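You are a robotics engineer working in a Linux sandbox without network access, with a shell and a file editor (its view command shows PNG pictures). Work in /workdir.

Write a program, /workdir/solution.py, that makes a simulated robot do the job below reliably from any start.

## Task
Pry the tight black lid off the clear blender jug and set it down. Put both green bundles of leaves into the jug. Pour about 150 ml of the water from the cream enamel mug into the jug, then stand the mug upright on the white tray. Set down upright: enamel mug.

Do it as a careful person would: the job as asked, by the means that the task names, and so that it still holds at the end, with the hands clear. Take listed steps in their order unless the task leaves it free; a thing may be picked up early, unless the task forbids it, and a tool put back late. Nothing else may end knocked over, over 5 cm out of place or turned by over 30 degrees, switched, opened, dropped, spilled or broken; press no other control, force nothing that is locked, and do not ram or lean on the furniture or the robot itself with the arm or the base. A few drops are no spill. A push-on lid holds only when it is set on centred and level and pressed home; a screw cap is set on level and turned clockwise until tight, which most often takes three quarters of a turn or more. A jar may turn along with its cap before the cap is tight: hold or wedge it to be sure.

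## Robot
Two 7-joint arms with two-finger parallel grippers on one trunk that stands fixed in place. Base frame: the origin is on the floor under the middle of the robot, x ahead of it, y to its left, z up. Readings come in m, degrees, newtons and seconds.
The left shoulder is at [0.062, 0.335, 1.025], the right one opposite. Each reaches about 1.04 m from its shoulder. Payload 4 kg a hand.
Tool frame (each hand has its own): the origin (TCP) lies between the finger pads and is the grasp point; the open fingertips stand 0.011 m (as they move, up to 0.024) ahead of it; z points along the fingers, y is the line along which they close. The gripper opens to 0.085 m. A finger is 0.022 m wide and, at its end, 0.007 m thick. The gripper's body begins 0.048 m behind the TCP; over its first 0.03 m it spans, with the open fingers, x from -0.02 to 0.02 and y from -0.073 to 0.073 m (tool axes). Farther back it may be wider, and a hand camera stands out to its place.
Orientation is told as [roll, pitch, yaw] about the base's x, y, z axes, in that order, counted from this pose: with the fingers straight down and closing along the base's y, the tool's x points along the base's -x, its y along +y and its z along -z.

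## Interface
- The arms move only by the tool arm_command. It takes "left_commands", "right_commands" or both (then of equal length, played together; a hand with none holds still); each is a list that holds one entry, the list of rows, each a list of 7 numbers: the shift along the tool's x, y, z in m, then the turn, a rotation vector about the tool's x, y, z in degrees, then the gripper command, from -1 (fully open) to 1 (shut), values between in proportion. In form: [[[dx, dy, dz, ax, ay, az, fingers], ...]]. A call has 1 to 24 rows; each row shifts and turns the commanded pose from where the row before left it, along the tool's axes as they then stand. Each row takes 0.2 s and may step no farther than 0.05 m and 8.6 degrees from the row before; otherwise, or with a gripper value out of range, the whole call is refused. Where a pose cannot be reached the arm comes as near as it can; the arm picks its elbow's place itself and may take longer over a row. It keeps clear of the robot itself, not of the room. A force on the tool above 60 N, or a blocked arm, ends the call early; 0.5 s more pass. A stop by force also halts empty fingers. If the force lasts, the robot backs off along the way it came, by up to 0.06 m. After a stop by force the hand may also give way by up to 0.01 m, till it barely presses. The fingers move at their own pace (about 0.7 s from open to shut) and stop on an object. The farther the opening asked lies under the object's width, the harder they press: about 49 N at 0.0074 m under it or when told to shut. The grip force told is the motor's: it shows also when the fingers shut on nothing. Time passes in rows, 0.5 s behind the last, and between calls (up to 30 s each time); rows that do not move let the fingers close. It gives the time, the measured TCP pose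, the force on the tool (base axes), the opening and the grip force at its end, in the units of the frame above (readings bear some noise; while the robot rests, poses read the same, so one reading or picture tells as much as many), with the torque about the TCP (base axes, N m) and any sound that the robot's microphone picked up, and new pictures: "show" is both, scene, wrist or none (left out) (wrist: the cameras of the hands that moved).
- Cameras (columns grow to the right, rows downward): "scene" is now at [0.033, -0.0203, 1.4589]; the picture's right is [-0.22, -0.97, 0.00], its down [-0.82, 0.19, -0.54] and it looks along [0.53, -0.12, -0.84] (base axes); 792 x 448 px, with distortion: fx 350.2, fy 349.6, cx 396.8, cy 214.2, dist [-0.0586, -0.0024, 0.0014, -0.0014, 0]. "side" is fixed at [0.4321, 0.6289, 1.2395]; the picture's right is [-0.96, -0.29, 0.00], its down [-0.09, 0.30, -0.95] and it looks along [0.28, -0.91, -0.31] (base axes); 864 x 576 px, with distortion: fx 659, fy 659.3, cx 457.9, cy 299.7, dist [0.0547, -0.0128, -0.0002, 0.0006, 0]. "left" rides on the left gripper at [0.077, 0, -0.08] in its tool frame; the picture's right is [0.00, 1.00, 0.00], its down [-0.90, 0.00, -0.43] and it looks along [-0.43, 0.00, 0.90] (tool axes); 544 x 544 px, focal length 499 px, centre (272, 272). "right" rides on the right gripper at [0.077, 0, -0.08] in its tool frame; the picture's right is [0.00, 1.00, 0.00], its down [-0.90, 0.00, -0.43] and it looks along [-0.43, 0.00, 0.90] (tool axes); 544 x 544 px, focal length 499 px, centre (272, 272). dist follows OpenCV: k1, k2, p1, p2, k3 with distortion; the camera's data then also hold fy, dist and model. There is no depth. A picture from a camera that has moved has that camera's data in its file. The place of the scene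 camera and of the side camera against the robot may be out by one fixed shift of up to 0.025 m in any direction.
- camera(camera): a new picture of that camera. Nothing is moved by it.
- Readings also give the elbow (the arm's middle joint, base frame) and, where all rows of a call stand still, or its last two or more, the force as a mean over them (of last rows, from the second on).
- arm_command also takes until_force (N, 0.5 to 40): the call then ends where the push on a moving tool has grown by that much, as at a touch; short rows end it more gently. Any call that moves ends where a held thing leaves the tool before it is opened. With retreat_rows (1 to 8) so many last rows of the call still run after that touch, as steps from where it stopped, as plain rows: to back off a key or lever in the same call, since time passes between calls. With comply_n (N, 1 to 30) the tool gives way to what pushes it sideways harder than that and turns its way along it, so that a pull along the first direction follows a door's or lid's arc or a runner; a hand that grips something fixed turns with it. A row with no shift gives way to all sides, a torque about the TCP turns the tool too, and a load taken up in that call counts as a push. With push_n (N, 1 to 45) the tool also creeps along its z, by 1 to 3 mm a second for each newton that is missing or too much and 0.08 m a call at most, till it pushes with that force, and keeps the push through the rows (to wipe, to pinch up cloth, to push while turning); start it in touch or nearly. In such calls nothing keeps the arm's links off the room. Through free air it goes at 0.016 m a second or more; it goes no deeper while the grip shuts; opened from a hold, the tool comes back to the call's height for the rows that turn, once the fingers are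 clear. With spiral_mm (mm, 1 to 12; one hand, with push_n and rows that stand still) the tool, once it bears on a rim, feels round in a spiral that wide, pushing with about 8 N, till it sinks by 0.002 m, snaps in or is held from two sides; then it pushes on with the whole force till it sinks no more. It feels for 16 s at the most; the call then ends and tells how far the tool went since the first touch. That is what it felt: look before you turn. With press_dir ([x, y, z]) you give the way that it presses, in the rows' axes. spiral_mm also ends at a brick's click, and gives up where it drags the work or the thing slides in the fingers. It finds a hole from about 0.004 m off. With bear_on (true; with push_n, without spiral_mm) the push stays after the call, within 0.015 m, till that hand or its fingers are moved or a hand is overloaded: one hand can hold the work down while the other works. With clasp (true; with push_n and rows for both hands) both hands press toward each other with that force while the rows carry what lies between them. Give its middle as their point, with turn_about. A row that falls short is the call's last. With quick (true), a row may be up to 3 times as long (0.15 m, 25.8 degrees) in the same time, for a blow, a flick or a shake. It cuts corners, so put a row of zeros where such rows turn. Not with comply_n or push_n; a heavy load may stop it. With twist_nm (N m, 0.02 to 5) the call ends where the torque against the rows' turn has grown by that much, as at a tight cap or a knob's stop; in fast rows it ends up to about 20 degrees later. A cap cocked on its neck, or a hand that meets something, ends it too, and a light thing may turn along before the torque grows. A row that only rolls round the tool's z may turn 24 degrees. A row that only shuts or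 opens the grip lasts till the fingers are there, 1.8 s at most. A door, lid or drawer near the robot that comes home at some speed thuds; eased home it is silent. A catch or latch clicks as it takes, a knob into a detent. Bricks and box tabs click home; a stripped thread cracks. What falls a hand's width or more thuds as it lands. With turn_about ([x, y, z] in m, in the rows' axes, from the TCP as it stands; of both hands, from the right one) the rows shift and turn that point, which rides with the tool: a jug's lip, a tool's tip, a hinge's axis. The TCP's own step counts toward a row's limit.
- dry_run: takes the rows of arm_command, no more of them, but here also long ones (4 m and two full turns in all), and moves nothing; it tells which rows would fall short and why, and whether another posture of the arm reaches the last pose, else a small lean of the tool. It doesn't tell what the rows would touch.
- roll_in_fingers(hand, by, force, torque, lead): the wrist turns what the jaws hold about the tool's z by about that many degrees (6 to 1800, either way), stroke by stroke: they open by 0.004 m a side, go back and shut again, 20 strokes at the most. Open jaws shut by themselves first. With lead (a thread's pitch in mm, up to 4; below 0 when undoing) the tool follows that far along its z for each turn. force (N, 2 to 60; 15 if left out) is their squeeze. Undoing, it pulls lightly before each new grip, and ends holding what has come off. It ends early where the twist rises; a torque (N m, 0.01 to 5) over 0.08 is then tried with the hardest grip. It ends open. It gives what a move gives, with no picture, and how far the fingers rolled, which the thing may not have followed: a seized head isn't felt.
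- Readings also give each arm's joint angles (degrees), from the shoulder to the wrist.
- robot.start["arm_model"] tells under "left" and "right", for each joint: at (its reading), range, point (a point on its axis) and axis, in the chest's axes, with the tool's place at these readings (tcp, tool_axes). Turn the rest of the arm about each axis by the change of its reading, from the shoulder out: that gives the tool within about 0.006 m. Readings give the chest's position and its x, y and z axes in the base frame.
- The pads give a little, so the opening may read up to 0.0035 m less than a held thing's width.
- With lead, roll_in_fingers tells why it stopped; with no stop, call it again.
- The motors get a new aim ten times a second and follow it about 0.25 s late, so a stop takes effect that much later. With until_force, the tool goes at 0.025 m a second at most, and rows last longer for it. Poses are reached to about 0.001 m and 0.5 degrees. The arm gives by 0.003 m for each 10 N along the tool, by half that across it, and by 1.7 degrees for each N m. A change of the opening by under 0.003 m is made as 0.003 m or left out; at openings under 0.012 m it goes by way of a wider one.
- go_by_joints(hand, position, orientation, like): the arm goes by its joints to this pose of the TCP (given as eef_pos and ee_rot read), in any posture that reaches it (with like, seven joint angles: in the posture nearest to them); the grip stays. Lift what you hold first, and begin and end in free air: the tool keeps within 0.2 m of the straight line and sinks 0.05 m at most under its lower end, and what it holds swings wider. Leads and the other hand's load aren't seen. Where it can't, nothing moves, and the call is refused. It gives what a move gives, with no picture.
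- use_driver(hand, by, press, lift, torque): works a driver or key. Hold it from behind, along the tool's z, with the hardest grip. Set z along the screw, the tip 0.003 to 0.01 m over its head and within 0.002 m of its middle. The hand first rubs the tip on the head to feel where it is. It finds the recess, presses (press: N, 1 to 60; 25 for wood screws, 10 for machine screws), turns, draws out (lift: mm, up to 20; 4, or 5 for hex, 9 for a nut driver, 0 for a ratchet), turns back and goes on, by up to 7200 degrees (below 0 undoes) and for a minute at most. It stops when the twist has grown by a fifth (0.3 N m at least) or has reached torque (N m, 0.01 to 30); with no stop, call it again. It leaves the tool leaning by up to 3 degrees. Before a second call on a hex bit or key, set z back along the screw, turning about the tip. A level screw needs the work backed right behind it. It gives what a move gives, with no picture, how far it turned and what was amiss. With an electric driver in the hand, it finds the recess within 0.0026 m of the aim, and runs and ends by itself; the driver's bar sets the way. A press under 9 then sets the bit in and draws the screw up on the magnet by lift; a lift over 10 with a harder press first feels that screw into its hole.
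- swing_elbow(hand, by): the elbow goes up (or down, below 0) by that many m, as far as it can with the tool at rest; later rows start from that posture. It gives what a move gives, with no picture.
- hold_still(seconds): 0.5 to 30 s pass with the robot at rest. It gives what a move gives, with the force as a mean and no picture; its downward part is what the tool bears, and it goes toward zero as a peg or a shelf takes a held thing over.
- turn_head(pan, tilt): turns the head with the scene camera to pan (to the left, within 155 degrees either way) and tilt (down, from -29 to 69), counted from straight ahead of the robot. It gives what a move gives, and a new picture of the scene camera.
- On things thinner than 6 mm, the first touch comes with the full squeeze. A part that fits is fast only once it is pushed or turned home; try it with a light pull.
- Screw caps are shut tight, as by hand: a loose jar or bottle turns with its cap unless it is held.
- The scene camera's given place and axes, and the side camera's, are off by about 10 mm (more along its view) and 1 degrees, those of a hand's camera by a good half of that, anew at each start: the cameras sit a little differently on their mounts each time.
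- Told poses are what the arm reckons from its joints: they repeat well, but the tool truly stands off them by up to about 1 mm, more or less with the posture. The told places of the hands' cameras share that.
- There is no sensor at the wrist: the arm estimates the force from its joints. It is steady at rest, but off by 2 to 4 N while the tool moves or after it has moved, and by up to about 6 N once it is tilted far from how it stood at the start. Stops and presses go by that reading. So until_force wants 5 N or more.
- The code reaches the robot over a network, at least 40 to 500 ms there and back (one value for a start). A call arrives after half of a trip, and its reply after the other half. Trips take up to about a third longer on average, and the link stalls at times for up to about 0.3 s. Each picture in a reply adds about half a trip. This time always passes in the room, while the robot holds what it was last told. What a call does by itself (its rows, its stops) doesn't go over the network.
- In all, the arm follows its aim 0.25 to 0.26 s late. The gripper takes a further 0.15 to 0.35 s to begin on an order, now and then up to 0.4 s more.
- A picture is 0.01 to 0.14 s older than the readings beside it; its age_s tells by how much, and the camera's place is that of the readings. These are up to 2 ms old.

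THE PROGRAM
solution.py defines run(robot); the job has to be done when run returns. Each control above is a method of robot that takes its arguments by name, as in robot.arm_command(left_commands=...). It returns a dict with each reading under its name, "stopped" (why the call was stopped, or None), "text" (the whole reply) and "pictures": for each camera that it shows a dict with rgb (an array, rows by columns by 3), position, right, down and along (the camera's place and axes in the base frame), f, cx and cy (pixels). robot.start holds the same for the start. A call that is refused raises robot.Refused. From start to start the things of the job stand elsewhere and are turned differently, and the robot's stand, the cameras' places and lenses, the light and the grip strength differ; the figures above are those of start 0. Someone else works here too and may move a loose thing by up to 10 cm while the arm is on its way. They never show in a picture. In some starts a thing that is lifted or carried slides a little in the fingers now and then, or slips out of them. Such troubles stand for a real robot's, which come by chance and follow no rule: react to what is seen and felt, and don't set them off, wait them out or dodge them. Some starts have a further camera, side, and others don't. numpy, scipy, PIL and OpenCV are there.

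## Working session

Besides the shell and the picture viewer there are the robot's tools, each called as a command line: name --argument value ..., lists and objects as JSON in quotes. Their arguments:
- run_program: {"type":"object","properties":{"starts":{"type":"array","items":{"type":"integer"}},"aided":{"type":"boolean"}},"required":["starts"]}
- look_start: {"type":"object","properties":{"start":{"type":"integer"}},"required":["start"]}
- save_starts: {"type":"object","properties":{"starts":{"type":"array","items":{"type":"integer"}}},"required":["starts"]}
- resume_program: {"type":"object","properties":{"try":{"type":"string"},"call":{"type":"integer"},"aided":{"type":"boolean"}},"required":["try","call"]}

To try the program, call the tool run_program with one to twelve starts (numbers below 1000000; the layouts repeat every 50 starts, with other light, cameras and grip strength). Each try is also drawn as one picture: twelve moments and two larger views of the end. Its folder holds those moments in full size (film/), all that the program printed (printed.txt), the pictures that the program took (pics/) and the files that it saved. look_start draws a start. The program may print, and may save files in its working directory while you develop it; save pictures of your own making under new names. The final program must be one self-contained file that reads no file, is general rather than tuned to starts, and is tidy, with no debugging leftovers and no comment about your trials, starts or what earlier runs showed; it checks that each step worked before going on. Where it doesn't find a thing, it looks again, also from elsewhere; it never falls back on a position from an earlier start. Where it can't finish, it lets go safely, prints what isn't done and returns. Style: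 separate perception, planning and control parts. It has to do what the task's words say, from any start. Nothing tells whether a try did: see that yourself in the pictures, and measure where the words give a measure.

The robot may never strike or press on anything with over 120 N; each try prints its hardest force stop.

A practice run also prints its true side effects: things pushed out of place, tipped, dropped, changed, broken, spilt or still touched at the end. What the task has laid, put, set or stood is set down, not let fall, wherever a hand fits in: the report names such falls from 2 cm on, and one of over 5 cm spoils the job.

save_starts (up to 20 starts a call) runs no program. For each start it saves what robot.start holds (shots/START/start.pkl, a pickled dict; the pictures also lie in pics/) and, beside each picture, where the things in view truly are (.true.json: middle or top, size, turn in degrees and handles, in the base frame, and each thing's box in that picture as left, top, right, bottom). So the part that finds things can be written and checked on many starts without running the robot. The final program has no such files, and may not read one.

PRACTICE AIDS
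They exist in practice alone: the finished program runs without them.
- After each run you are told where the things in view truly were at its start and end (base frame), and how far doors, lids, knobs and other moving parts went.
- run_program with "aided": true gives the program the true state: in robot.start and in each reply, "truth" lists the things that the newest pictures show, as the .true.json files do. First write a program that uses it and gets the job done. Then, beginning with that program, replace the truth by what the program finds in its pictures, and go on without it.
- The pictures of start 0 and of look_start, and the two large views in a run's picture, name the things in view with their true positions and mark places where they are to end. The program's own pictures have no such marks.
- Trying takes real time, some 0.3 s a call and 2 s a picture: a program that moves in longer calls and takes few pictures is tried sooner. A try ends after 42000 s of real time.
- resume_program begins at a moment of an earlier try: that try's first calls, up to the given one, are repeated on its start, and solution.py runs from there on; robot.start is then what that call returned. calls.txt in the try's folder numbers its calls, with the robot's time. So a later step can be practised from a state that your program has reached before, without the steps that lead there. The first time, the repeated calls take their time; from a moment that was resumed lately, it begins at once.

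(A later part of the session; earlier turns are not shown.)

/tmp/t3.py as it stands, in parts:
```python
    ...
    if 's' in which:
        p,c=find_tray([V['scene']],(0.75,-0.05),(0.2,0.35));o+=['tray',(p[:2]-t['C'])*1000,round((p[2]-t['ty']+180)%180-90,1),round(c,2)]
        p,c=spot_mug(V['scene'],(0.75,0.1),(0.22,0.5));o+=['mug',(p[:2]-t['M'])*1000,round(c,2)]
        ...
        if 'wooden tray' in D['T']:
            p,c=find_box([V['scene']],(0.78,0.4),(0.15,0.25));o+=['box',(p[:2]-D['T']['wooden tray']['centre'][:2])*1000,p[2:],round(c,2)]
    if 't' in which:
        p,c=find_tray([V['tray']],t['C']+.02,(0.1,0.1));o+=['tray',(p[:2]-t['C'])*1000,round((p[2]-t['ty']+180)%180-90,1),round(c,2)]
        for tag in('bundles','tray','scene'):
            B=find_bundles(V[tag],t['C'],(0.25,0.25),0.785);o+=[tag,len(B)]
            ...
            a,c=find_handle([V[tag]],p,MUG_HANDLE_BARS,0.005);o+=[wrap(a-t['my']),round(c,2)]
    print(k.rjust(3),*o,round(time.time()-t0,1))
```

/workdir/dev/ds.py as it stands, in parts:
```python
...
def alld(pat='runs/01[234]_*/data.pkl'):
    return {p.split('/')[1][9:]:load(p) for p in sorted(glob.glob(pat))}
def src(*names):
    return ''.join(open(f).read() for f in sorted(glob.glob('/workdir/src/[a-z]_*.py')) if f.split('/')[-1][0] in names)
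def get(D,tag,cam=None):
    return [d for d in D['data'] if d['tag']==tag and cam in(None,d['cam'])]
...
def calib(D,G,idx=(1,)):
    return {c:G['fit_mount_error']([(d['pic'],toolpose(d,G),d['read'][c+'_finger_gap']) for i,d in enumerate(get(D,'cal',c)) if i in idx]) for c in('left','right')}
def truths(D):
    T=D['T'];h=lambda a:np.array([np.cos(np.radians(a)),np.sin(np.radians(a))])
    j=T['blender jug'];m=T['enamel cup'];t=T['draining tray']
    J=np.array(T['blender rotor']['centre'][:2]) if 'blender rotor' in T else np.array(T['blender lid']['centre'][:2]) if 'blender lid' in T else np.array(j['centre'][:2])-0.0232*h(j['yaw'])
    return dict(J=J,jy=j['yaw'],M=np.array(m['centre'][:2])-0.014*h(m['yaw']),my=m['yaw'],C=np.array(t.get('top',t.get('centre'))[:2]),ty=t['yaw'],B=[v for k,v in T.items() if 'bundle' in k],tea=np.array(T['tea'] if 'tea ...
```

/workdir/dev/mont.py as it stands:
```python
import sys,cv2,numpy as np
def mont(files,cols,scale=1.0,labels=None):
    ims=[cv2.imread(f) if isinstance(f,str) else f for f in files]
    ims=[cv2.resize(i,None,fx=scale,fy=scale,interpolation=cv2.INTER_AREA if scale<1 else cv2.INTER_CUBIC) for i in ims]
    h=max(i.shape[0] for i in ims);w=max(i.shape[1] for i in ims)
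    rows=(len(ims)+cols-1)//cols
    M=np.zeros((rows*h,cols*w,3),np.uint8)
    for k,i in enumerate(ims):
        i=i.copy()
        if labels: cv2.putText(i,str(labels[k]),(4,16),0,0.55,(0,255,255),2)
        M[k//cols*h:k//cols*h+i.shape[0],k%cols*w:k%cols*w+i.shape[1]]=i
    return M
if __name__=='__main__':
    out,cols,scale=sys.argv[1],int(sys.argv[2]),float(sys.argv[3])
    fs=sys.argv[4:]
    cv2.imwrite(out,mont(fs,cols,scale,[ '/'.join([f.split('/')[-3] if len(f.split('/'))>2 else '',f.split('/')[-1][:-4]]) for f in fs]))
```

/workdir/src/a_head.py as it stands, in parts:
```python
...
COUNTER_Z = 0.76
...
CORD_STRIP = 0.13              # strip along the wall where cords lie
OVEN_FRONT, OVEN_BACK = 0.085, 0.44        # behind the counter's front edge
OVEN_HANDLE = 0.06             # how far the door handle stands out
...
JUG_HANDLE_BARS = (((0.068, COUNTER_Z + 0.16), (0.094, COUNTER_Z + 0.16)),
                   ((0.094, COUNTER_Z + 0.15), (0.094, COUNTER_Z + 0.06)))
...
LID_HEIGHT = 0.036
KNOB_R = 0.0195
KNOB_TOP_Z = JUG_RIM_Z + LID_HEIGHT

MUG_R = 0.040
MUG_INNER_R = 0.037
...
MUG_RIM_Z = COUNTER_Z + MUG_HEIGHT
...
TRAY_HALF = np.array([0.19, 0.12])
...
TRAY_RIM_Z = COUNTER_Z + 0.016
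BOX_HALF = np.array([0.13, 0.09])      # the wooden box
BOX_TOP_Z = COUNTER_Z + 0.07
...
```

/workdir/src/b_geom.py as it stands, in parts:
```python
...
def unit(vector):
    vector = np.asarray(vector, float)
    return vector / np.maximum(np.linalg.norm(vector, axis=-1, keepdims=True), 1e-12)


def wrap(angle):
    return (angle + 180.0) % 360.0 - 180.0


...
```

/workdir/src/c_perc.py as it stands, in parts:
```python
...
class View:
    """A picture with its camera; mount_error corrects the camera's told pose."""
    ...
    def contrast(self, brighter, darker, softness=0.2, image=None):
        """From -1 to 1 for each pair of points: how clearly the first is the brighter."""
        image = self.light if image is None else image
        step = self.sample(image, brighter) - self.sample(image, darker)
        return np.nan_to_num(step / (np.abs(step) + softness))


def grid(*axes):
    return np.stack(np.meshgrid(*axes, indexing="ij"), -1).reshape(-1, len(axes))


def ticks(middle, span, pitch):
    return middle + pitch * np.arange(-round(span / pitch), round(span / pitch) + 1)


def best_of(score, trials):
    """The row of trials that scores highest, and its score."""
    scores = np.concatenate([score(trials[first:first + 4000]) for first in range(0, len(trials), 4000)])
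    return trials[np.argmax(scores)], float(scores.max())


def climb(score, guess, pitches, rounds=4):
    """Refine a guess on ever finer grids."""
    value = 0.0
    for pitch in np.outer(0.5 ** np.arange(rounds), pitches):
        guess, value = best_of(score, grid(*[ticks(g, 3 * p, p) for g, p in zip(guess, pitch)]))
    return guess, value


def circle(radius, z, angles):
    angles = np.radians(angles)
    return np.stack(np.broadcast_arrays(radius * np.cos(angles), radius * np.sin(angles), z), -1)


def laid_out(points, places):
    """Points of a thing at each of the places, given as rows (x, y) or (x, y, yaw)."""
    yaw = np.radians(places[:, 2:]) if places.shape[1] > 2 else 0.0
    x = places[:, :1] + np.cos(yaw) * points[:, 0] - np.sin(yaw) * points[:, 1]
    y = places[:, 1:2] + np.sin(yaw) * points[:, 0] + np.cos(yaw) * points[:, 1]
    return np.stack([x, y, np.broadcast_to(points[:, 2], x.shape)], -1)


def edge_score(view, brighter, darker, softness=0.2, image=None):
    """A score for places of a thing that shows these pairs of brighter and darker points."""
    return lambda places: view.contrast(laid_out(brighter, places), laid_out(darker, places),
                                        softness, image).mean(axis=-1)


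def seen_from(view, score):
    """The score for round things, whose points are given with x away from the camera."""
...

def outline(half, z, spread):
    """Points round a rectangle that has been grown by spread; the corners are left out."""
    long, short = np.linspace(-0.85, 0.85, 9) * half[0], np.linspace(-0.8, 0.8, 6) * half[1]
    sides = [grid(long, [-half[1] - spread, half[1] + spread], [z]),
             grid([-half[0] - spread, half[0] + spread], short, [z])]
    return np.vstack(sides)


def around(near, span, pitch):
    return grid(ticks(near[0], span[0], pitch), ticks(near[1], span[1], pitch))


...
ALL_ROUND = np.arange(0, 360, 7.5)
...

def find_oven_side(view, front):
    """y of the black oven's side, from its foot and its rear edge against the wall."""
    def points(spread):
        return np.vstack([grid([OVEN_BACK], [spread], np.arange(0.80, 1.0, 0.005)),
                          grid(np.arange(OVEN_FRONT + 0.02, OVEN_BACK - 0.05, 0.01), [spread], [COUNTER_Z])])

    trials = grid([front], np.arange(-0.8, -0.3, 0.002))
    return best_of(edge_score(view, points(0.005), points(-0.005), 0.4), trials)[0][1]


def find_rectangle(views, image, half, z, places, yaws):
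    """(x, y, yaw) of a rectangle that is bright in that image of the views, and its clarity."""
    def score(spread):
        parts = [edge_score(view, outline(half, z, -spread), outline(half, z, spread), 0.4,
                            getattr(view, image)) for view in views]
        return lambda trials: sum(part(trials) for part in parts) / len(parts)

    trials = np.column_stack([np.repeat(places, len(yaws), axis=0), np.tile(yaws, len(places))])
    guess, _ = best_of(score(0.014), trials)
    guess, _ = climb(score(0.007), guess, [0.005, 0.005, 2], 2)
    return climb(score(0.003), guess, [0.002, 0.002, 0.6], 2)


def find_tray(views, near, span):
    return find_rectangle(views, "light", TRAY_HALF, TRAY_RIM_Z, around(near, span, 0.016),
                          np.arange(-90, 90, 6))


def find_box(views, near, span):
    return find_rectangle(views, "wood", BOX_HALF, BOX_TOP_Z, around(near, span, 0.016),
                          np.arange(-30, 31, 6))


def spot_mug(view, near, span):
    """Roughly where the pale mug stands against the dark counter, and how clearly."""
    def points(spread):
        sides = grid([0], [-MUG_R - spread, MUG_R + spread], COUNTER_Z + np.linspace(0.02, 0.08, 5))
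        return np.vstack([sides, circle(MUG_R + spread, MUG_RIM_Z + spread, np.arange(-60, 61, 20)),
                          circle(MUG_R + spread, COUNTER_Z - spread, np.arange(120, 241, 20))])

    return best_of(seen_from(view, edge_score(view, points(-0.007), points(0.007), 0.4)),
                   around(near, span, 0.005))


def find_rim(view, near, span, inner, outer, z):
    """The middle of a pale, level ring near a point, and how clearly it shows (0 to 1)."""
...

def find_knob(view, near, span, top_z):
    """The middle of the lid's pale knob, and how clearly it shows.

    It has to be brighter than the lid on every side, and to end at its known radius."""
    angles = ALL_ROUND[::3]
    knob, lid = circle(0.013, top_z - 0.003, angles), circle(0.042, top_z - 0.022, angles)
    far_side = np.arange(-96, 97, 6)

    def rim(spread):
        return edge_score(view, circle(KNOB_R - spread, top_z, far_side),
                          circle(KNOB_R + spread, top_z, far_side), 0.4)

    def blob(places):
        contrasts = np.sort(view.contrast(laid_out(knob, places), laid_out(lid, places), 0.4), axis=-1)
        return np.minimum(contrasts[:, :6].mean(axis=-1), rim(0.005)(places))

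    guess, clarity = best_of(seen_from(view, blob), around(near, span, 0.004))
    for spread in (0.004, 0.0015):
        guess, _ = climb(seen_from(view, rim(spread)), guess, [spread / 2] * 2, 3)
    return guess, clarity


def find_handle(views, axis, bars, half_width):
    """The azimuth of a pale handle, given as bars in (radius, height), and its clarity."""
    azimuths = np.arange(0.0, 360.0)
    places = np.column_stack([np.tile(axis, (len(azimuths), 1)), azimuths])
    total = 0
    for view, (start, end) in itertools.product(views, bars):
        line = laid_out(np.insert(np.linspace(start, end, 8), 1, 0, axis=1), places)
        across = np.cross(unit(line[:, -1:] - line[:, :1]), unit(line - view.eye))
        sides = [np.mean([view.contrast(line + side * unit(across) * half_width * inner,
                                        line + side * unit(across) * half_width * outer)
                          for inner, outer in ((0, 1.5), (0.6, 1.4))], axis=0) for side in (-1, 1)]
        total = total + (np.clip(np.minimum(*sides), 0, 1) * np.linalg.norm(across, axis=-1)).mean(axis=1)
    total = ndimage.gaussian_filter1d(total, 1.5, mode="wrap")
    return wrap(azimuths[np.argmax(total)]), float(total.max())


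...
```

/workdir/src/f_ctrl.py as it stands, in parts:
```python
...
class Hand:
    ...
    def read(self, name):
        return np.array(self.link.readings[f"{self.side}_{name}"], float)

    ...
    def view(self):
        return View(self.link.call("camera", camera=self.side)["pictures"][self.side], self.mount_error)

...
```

View /workdir/dev/m1.jpg

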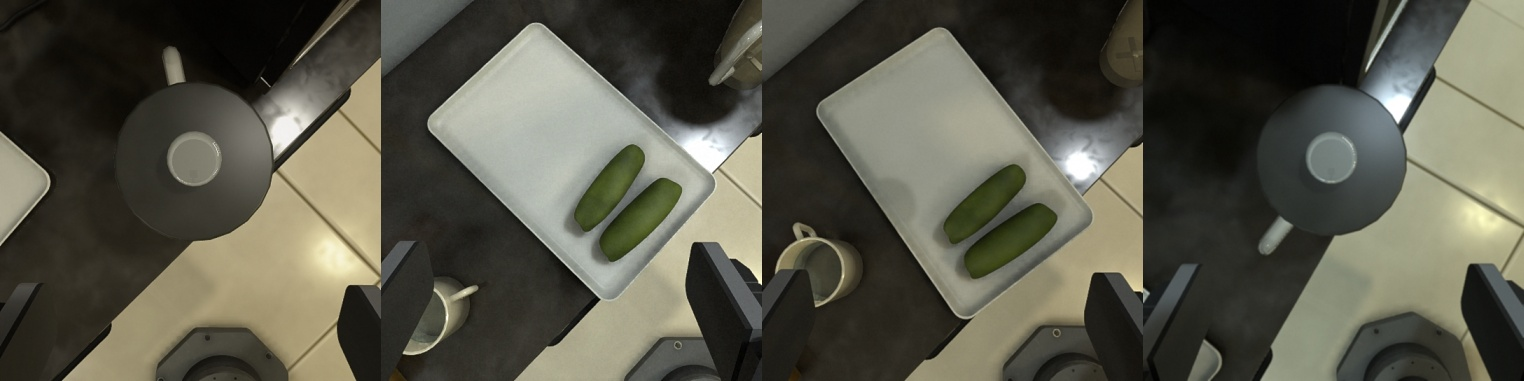

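```bash
cd /workdir && python3 - <<'E'
s=open('src/c_perc.py').read()
a=s.index('def find_oven_side');b=s.index('def spot_mug')
s=s[:a]+'''def find_oven_side(view, front):
    """y of the black oven's side, from its foot and its rear edge against the wall."""
    def points(spread):
        return np.vstack([grid([OVEN_BACK], [spread], np.arange(0.80, 1.0, 0.005)),
                          grid(np.arange(OVEN_FRONT + 0.02, OVEN_BACK - 0.05, 0.01), [spread], [COUNTER_Z])])

    shadows = np.minimum(view.light, np.percentile(view.light, 25))
    edges = [edge_score(view, points(0.005), points(-inside), 0.4, shadows) for inside in (0.005, 0.03)]
    trials = grid([front], np.arange(-0.8, -0.3, 0.002))
    return best_of(lambda places: np.minimum(edges[0](places), edges[1](places)), trials)[0][1]


def find_rectangle(view, image, half, heights, near, span, yaws):
    """(x, y, yaw) of a rectangle that is bright in the image, and how clearly it shows."""
    def score(spread):
        return edge_score(view, outline(half, heights, -spread), outline(half, heights, spread), 0.4, image)

    trials = grid(ticks(near[0], span[0], 0.016), ticks(near[1], span[1], 0.016), yaws)
    guess, _ = best_of(score(0.014), trials)
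    guess, _ = climb(score(0.007), guess, [0.005, 0.005, 2], 2)
    return climb(score(0.003), guess, [0.002, 0.002, 0.6], 2)


def find_tray(view, near, span, yaws=np.arange(-90, 90, 6)):
    image = np.minimum(view.light + view.leaf, np.percentile(view.light, 70))
    return find_rectangle(view, image, TRAY_HALF, [TRAY_RIM_Z], near, span, yaws)


def find_box(view, near, span):
    return find_rectangle(view, view.wood, BOX_HALF, [COUNTER_Z, BOX_TOP_Z], near, span, [-6, 0, 6])


'''+s[b:]
s=s.replace('def outline(half, z, spread):','def outline(half, heights, spread):').replace('half[1] + spread], [z])','half[1] + spread], heights)').replace('short, [z])','short, heights)')
a=s.index('def find_knob');b=s.index('def find_handle')
s=s[:a]+'''def find_knob(view, near, span, top_z):
    """The middle of the lid's pale knob, and how clearly it shows.

    It has to be brighter than the lid on every side, and to end at its known radius."""
    angles, far_side = ALL_ROUND[::4], np.arange(-96, 97, 6)
    knob = np.tile(circle(0.012, top_z - 0.003, angles), (2, 1))
    lid = np.vstack([circle(0.03, top_z - 0.01 + 0.01 * np.cos(np.radians(angles)), angles),
                     circle(0.047, top_z - 0.022, angles)])

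    def rim(spread):
        return edge_score(view, circle(KNOB_TOP_R - spread, top_z, far_side),
                          circle(KNOB_TOP_R + spread, top_z, far_side), 0.4)

    def blob(places):
        contrasts = np.sort(view.contrast(laid_out(knob, places), laid_out(lid, places), 0.4), axis=-1)
        return np.minimum(contrasts[:, :4].mean(axis=-1), rim(0.005)(places))

    guess, clarity = best_of(seen_from(view, blob), around(near, span, 0.004))
    for spread in (0.004, 0.0015):
        guess, sharpness = climb(seen_from(view, rim(spread)), guess, [spread / 2] * 2, 3)
    return guess, min(clarity, sharpness)


'''+s[b:]
open('src/c_perc.py','w').write(s)
s=open('src/a_head.py').read()
s=s.replace('KNOB_R = 0.0195\n','KNOB_R = 0.0195\nKNOB_TOP_R = 0.018\n').replace('0.085, 0.44 ','0.08, 0.44 ')
open('src/a_head.py','w').write(s)
s=open('/tmp/t3.py').read()
s=s.replace("find_tray([V['scene']]","find_tray(V['scene']").replace("find_tray([V['tray']]","find_tray(V['tray']").replace("find_box([V['scene']]","find_box(V['scene']").replace('+.135','+.13')
s=s.replace("for tag in('bundles','tray','scene'):","for tag in():")
open('/tmp/t3.py','w').write(s)
E
python3 /tmp/t3.py rs; python3 /tmp/t3.py tj
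```

```text
  0 room [  7.  -5. -13.  -1.] tray [-8.5  0. ] -0.7 0.54 mug [5.  1.5] 0.66 knob [-8.  -3.9] 0.58 box [-1.5 -0.5] [-0.7] 0.28 0.6
  4 room [ 5. -1. -9.  7.] tray [-4.5 -5.5] 0.6 0.64 mug [ 2.5 -3.9] 0.72 knob [ 0.3 -0.5] 0.48 box [ -9.  -15.5] [-0.3] 0.29 0.4
  7 room [ 3. -3. -7.  7.] tray [-3.  3.] 0.3 0.66 mug [11.2  6.9] 0.73 knob [0.6 4.9] 0.58 box [-4.5 -6. ] [-1.] 0.2 0.4
106 room [-7.  7. 23. -1.] tray [13.  6.] 0.0 0.56 mug [21.7  9.7] 0.7 knob [16.6  4.3] 0.6 box [13.5  1.5] [-0.3] 0.29 0.4
163 room [  1.   3. -31.  19.] tray [-25.5  11. ] -0.7 0.64 mug [-11.7   9.3] 0.75 knob [-26.   21.6] 0.67 box [-23.5  -6.5] [-2.8] 0.19 0.4
214 room [  1.  -1. -21.  21.] tray [-13.5  -5.5] -0.6 0.46 mug [-5.3 -9.9] 0.68 knob [-25.   16.2] 0.57 box [-44.5 -29.5] [-1.9] 0.22 0.4
267 room [ 3.  1. -7. 11.] tray [-3. 16.] -0.7 0.61 mug [11.5 16.8] 0.72 knob [-2.7 13.2] 0.58 box [ 4.5 14. ] [-0.5] 0.32 0.4
319 room [  9.  -5. -29.   3.] tray [-23.5  -4.5] -0.3 0.58 mug [-10.5   0.1] 0.73 knob [-13.2  -8.4] 0.63 box [-25.  -8.] [-1.] 0.3 0.4
372 room [  1.  -1.  37. -11.] tray [18.5 -5.5] 1.0 0.38 mug [37.1  7. ] 0.62 knob [ 36.6 -18. ] 0.55 box [16.  4.] [0.4] 0.31 0.4
423 room [ -1.   1. -17.   5.] tray [-11.    3.5] 0.0 0.63 mug [ 0. 10.] 0.74 knob [-6.8 -0.3] 0.48 box [-13.   13.5] [-0.3] 0.25 0.4
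474 room [  1.   3.  29. -41.] tray [  7.  -21.5] -1.0 0.48 mug [24.7 -6. ] 0.74 knob [  9.4 -26.6] 0.61 box [23. -8.] [-0.1] 0.27 0.4
 51 room [  1.   3.  17. -11.] tray [10.5 13.5] -0.1 0.41 mug [19.9 19.8] 0.73 knob [10.  -5.2] 0.55 0.4
527 room [  9.  -7.  21. -21.] tray [-2. 12.] -0.3 0.33 mug [15. 19.] 0.73 knob [ 16.7 -12.1] 0.52 box [ 6.5 27.5] [-0.2] 0.22 0.4
579 room [  7.   1.  37. -37.] tray [ 21.  -24.5] 0.0 0.58 mug [ 35. -20.] 0.74 knob [ 25.2 -25.1] 0.64 box [ 20.5 -19. ] [0.] 0.24 0.4
  8 room [-5.  5. 15. -7.] tray [-1.5 -1. ] 0.4 0.46 mug [16.2 11. ] 0.69 knob [ 18.  -12.2] 0.57 box [-1.   4.5] [0.3] 0.21 0.4
  0 tray [-1.5 -0.5] 0.4 0.71 jug [-20.8 -65.3] 0.41 jug2 [-0.2 -0.8] 0.41 survey [-124.4 -124.4] 0.0 46.0 0.36 46.0 0.54 46.0 0.57 0.2
  4 tray [-3.5  0. ] 0.3 0.59 jug [-0.1 -0.1] 0.45 jug2 [0.4 0. ] 0.52 survey [0.1 0.5] 0.69 0.0 0.86 -1.0 1.96 -1.0 2.96 0.2
  7 tray [-0.5 -2.5] 0.7 0.59 jug [-28.4 -64.2] 0.41 jug2 [-0.6 -1.1] 0.42 survey [ 0.5 -1.1] 0.62 43.0 0.22 -136.0 0.35 45.0 0.54 0.2
106 tray [-4.5 -4. ] 0.4 0.56 jug [-38.4 -55.8] 0.44 jug2 [-0.6  0.9] 0.46 survey [-0.4  2. ] 0.33 -140.0 0.14 25.0 0.37 -152.0 0.44 0.2
163 tray [ 2.  -4.5] -0.6 0.67 jug [-0.4  0.5] 0.48 jug2 [-0.4  0.4] 0.46 survey [ 0.4 -0.2] 0.67 1.0 0.89 1.0 1.35 0.0 2.04 0.2
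214 tray [-0.5 -3. ] -0.4 0.69 jug [-0.1 -0.7] 0.4 jug2 [-0.2 -1.1] 0.54 survey [ 1.6 -1.2] 0.69 1.0 0.94 2.0 1.93 2.0 2.2 0.2
267 tray [-1.  -4.5] -0.3 0.7 jug [-35.7 -76.1] 0.4 jug2 [ 0.8 -0.5] 0.54 survey [ 1.3 -0.2] 0.64 161.0 0.16 -4.0 0.3 174.0 0.44 0.1
319 tray [-3.5  3.5] 0.0 0.55 jug [ 1.  -0.8] 0.47 jug2 [ 1.2 -2. ] 0.54 survey [172.7  51.9] 0.13 0.0 0.36 0.0 1.04 0.0 1.32 0.1
372 tray [-2.  2.] 0.6 0.72 jug [-29.7 -74.4] 0.39 jug2 [-0.4 -0.1] 0.45 survey [ 0.4 -0.7] 0.62 -100.0 0.2 31.0 0.21 104.0 0.37 0.2
423 tray [ 4. -1.] 0.3 0.77 jug [-1.6 -1.1] 0.56 jug2 [-2.2  0.1] 0.63 survey [-2.6 -1.2] 0.5 -1.0 0.85 -1.0 0.89 -1.0 1.15 0.1
474 tray [-2.5  1.5] 0.3 0.72 jug [-37.  -65.6] 0.42 jug2 [-0.7  0.8] 0.56 survey [-1.2  0.4] 0.61 77.0 0.22 76.0 0.63 77.0 0.67 0.2
 51 tray [-3. -2.] 0.0 0.73 jug [-1.1  0.3] 0.51 jug2 [-1.2  0.8] 0.57 survey [-1.4 -0.5] 0.67 0.0 0.87 0.0 1.05 0.0 1.63 0.2
527 tray [0.  0.5] 0.1 0.6 jug [1.1 0.6] 0.49 jug2 [ 0.9 -0.1] 0.57 survey [ 3.9 -0.8] 0.56 1.0 0.9 3.0 2.1 3.0 3.11 0.2
579 tray [-5.  2.] 0.0 0.73 jug [-0.1  2.1] 0.45 jug2 [-0.2  1. ] 0.41 survey [166.6 -39.1] 0.0 0.0 0.93 -1.0 1.93 -1.0 2.72 0.2
  8 tray [ 2. -4.] 0.3 0.6 jug [-0.3  0.1] 0.63 jug2 [-1.1  0.9] 0.55 survey [-2.2  1. ] 0.69 0.0 0.73 1.0 1.94 2.0 2.69 0.2
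```

```bash
cd /workdir && python3 - <<'E'
s=open('src/c_perc.py').read()
a=s.index('def find_knob');b=s.index('def find_handle')
s=s[:a]+'''def find_knob(view, near, span, top_z):
    """The middle of the lid's pale knob, and how clearly it shows.

    It has to be brighter than the lid on every side, and the lid has to be evenly dark."""
    angles, far_side = ALL_ROUND[::3], np.arange(-96, 97, 6)
    rings = [circle(0.012, top_z - 0.003, angles),
             circle(0.03, top_z - 0.01 + 0.01 * np.cos(np.radians(angles)), angles),
             circle(0.047, top_z - 0.02 + 0.005 * np.cos(np.radians(angles)), angles)]

    def rim(spread):
        return edge_score(view, circle(KNOB_TOP_R - spread, top_z, far_side),
                          circle(KNOB_TOP_R + spread, top_z, far_side), 0.3)

    def blob(places):
        knob, inner, outer = (laid_out(ring, places) for ring in rings)
        weakest = np.sort(view.contrast(knob, inner, 0.3), axis=-1)[:, :5].mean(axis=-1)
        uneven = np.abs(view.contrast(inner, outer, 0.5)).mean(axis=-1)
        return np.minimum(weakest, rim(0.005)(places)) - uneven

    guess, clarity = best_of(seen_from(view, blob), around(near, span, 0.004))
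    for spread in (0.004, 0.0015):
        guess, _ = climb(seen_from(view, rim(spread)), guess, [spread / 2] * 2, 3)
    return guess, clarity


'''+s[b:]
open('src/c_perc.py','w').write(s)
s=open('/tmp/t3.py').read()
s=s.replace("    print(k.rjust","""    if 'n' in which:
        for tag in('tray','bundles','mug','mug2','scene'):
            p,c=find_knob(V[tag],t['C']+[0,.2],(0.25,0.3),KNOB_TOP_Z);o+=[tag,round(c,2)]
        for tag in('jug','jug2','survey','bundles'):
            p,c=find_rim(V[tag],t['J']+[0,.1],(0.15,0.15),MUG_INNER_R,MUG_R,MUG_RIM_Z);o+=[tag,round(c,2)]
        o+=[round(spot_mug(V['scene'],(0.75,-0.35),(0.22,0.3))[1],2)]
    print(k.rjust""")
open('/tmp/t3.py','w').write(s)
E
python3 /tmp/t3.py s | cut -d'b' -f1,2 | sed 's/tray.*knob//'; python3 /tmp/t3.py jn
```

```text
  0  [-8.  -3.9] 0.68 
  4  [ 0.3 -0.5] 0.62 
  7  [0.6 4.9] 0.59 
106  [16.6  4.3] 0.56 
163  [-26.   21.6] 0.61 
214  [-25.   16.2] 0.57 
267  [-2.7 13.2] 0.64 
319  [-13.2  -8.4] 0.58 
372  [ 36.6 -18. ] 0.53 
423  [-6.7 -0.6] 0.52 
474  [  9.4 -26.6] 0.61 
 51  [10.  -5.2] 0.63 0.3
527  [ 16.7 -12.1] 0.55 
579  [ 25.2 -25.1] 0.58 
  8  [ 18.  -12.2] 0.55 
  0 jug [ 0.3 -0. ] 0.42 jug2 [-0.2 -0.8] 0.46 survey [ 16.1 151.8] 0.01 0.0 0.92 0.0 0.93 0.0 1.1 tray 0.27 bundles 0.0 mug 0.0 mug2 0.23 scene 0.35 jug 0.1 jug2 0.15 survey 0.2 bundles 0.0 0.48 1.8
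  4 jug [-0.1 -0.1] 0.51 jug2 [0.4 0. ] 0.52 survey [0.1 0.5] 0.58 0.0 0.86 -1.0 1.96 -1.0 2.96 tray 0.2 bundles 0.0 mug 0.31 mug2 0.23 scene 0.3 jug 0.1 jug2 0.14 survey 0.12 bundles 0.06 0.47 1.5
  7 jug [-0.5 -0.3] 0.38 jug2 [-0.6 -1.1] 0.44 survey [ 0.5 -1.1] 0.56 86.0 0.37 -85.0 0.59 -85.0 0.62 tray 0.19 bundles 0.0 mug 0.0 mug2 0.11 scene 0.36 jug 0.13 jug2 0.14 survey 0.17 bundles 0.0 0.49 1.8
106 jug [-0.4  1.2] 0.42 jug2 [-0.6  0.9] 0.5 survey [-0.4  2. ] 0.56 0.0 0.84 0.0 2.0 -1.0 2.98 tray 0.25 bundles 0.0 mug 0.18 mug2 0.06 scene 0.09 jug 0.13 jug2 0.15 survey 0.16 bundles 0.15 0.54 1.9
163 jug [-0.4  0.5] 0.52 jug2 [-0.4  0.4] 0.4 survey [ 0.4 -0.2] 0.51 1.0 0.89 1.0 1.35 0.0 2.04 tray 0.19 bundles 0.0 mug 0.0 mug2 0.14 scene 0.18 jug 0.14 jug2 0.17 survey 0.19 bundles 0.16 0.52 1.9
214 jug [-0.1 -0.7] 0.49 jug2 [-0.2 -1.1] 0.54 survey [ 1.6 -1.2] 0.62 1.0 0.94 2.0 1.93 2.0 2.2 tray 0.2 bundles 0.0 mug 0.12 mug2 0.0 scene 0.19 jug 0.16 jug2 0.16 survey 0.17 bundles 0.16 0.46 1.8
267 jug [ 0.6 -0.1] 0.47 jug2 [ 0.8 -0.5] 0.51 survey [ 1.3 -0.2] 0.58 0.0 0.89 -1.0 1.82 -1.0 2.44 tray 0.19 bundles 0.0 mug 0.31 mug2 0.0 scene 0.2 jug 0.1 jug2 0.14 survey 0.13 bundles 0.06 0.53 1.9
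319 jug [ 1.  -0.8] 0.44 jug2 [ 1.2 -2. ] 0.43 survey [-69.6  74.1] 0.11 0.0 0.36 0.0 1.04 0.0 1.32 tray 0.24 bundles 0.0 mug 0.17 mug2 0.09 scene 0.05 jug 0.19 jug2 0.16 survey 0.13 bundles 0.1 0.45 1.9
372 jug [-0.2  0. ] 0.45 jug2 [-0.4 -0.1] 0.48 survey [ 0.4 -0.7] 0.56 0.0 0.82 0.0 0.96 0.0 1.17 tray 0.19 bundles 0.0 mug 0.15 mug2 0.23 scene 0.22 jug 0.12 jug2 0.16 survey 0.18 bundles 0.01 0.48 1.9
423 jug [-1.6 -1.1] 0.58 jug2 [-2.2  0.1] 0.58 survey [-2.6 -1.2] 0.53 -1.0 0.85 -1.0 0.89 -1.0 1.15 tray 0.06 bundles 0.0 mug 0.0 mug2 0.0 scene 0.09 jug 0.09 jug2 0.14 survey 0.14 bundles 0.07 0.42 1.9
474 jug [-0.6  0.8] 0.48 jug2 [-0.7  0.8] 0.51 survey [-1.2  0.4] 0.58 121.0 0.37 2.0 0.77 2.0 1.4 tray 0.35 bundles 0.0 mug 0.0 mug2 0.05 scene 0.32 jug 0.13 jug2 0.17 survey 0.16 bundles 0.11 0.51 1.9
 51 jug [-1.1  0.3] 0.51 jug2 [-1.2  0.7] 0.56 survey [-1.4 -0.5] 0.65 0.0 0.87 0.0 1.05 0.0 1.63 tray 0.11 bundles 0.0 mug 0.0 mug2 0.0 scene 0.12 jug 0.15 jug2 0.16 survey 0.17 bundles 0.16 0.46 1.8
527 jug [1.1 0.6] 0.53 jug2 [ 0.9 -0.1] 0.54 survey [ 3.9 -0.8] 0.57 1.0 0.9 3.0 2.1 3.0 3.11 tray 0.32 bundles 0.0 mug 0.05 mug2 0.0 scene 0.15 jug 0.11 jug2 0.18 survey 0.14 bundles 0.05 0.48 1.9
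579 jug [-0.1  2.1] 0.4 jug2 [-0.2  1. ] 0.42 survey [-124.4 -124.4] 0.0 0.0 0.93 -1.0 1.93 -1.0 2.72 tray 0.21 bundles 0.0 mug 0.16 mug2 0.02 scene 0.08 jug 0.11 jug2 0.2 survey 0.13 bundles 0.03 0.52 2.0
  8 jug [-0.3  0.1] 0.6 jug2 [-1.1  0.9] 0.52 survey [-2.2  1. ] 0.57 0.0 0.73 1.0 1.94 2.0 2.69 tray 0.21 bundles 0.0 mug 0.29 mug2 0.22 scene 0.32 jug 0.13 jug2 0.14 survey 0.15 bundles 0.09 0.53 1.8
```

```bash
cd /workdir && cat > /tmp/t5.py <<'E'
import sys,time;sys.path.insert(0,'dev')
from ds import *
G={};exec(src('a','b','c','d'),G);globals().update(G)
np.set_printoptions(precision=2,suppress=True,linewidth=200)
A=alld('runs/01[34]_*/data.pkl')
def prof(view,axis,bars,hw,mode):
    azimuths = np.arange(0.0, 360.0)
    places = np.column_stack([np.tile(axis, (len(azimuths), 1)), azimuths]);total=0
    for start,end in bars:
        line = laid_out(np.insert(np.linspace(start, end, 8), 1, 0, axis=1), places)
        across = np.cross(unit(line[:, -1:] - line[:, :1]), unit(line - view.eye))
        w=np.linalg.norm(across,axis=-1);u=unit(across)*hw
        if mode==0:
            sides = [np.mean([view.contrast(line + side * u * inner,line + side * u * outer) for inner, outer in ((0, 1.5), (0.6, 1.4))], axis=0) for side in (-1, 1)]
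            total=total+(np.clip(np.minimum(*sides),0,1)*w).mean(1)
        else:
            sides = [np.mean([view.contrast(line + side * u * inner,line + side * u * outer,0.15) for inner, outer in ((0.3, 1.5), (0.7, 1.3))], axis=0) for side in (-1, 1)]
            sides=[(s*w).mean(1) for s in sides]
            sides=[np.maximum(s,-mode*s) for s in sides]
            total=total+np.minimum(*sides)
    return ndimage.gaussian_filter1d(total,1.5,mode='wrap')
for k,D in A.items():
    t=truths(D);C=calib(D,G);V={d['tag']:View(d['pic'],C.get(d['cam'],np.eye(4))) for d in D['data']}
    J={g:find_knob(V[g],t['J'],(.06,.06),KNOB_TOP_Z)[0] for g in('jug','scene')}
    o=[]
    for mode in(0,0.7):
      for tags in(['jug'],['jug','survey'],['jug','survey','scene']):
        p=sum(prof(V[g],J.get(g,J['jug']),JUG_HANDLE_BARS,.0075,mode) for g in tags)
        a=np.argmax(p);o+=['%4d %.2f %.2f |'%(wrap(a-t['jy']),p[a],p[np.abs(wrap(np.arange(360)-a))>15].max())]
    print(k.rjust(3),*o)
E
python3 /tmp/t5.py
```

```text
  0    0 0.92 0.16 |    0 0.93 0.21 |    0 0.98 0.60 |    0 0.94 0.55 |    0 1.03 0.67 |    0 1.14 0.90 |
  4    0 0.86 0.37 |   -1 1.96 0.44 |   -1 3.17 0.74 |    0 0.90 0.47 |   -1 1.98 0.78 |   -1 3.30 1.21 |
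  7   86 0.37 0.37 |  -85 0.59 0.43 |    1 1.45 0.64 |   19 0.56 0.48 |   19 0.67 0.58 |    1 1.85 0.90 |
106    0 0.84 0.25 |    0 2.00 0.35 |   -1 3.36 0.51 |    0 0.87 0.59 |   -1 2.02 0.77 |   -1 3.44 1.11 |
163    1 0.89 0.35 |    1 1.35 0.51 |    1 2.04 0.72 |    1 0.90 0.49 |    1 1.38 0.69 |    1 1.93 0.85 |
214    1 0.94 0.23 |    2 1.93 0.34 |    3 2.98 0.40 |    1 0.97 0.43 |    2 1.97 0.68 |    3 3.10 0.96 |
267    0 0.89 0.27 |   -1 1.82 0.44 |   -1 2.99 0.46 |    0 0.91 0.60 |   -1 1.77 0.88 |   -1 2.96 1.01 |
319    0 0.36 0.35 |    0 1.04 0.45 |    0 1.90 0.53 |  113 0.44 0.34 |    0 0.79 0.51 |    0 1.71 0.78 |
372    0 0.82 0.25 |    0 0.96 0.70 |    0 1.14 0.78 |    0 0.84 0.53 |    0 0.97 0.77 |    0 1.11 0.98 |
423   -1 0.85 0.27 |   -1 0.89 0.38 |   -1 0.96 0.55 |   -1 0.85 0.33 |   -1 0.92 0.65 | -109 1.02 0.97 |
474  121 0.37 0.24 |    2 0.77 0.42 |    1 1.75 0.49 |   77 0.55 0.39 |    2 0.91 0.72 |    1 1.92 0.86 |
 51    0 0.87 0.40 |    0 1.05 0.45 |    1 1.22 0.52 |    0 0.88 0.50 |    0 1.05 0.74 |    0 1.26 0.91 |
527    1 0.90 0.33 |    3 2.10 0.50 |    3 3.31 0.85 |    1 0.93 0.41 |    3 2.19 0.85 |    3 3.48 1.19 |
579    0 0.93 0.31 |   -1 1.93 0.39 |   -1 3.28 0.55 |    0 0.95 0.57 |   -1 1.88 0.74 |   -1 3.23 1.13 |
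  8    0 0.73 0.21 |    1 1.94 0.35 |    2 3.12 0.53 |    0 0.73 0.38 |    1 1.92 0.45 |    2 3.16 0.67 |
```

```bash
cd /workdir && python3 dev/mont.py dev/m1.jpg 4 0.75 runs/011_start9/pics/{133,134,176,180,182}_left.png runs/011_start9/pics/{184,186}_right.png; ls runs/00[5-9]*/pics runs/010*/pics | grep -E 'png|pics' | tr '\n' ' '
```

```text
runs/005_start9/pics: 000_left.png 000_right.png 000_scene.png 000_side.png 022_side.png 036_side.png runs/006_start26/pics: 000_left.png 000_right.png 000_scene.png 000_side.png 003_right.png 004_right.png 021_side.png runs/007_start9/pics: 043_right.png 047_right.png 053_right.png 055_right.png 056_right.png 058_right.png 061_left.png 062_left.png 063_scene.png runs/008_start9/pics: 062_left.png 065_scene.png 067_left.png 068_left.png 073_left.png runs/009_start2/pics: 000_left.png 000_right.png 000_scene.png 000_side.png runs/010_start9/pics: 078_scene.png 082_left.png 083_side.png 085_left.png 087_side.png 088_left.png 090_left.png 091_side.png 096_scene.png 098_left.png 099_left.png 102_left.png 106_left.png 107_side.png 109_left.png 110_side.png 111_left.png 114_left.png 115_side.png 120_right.png 
```

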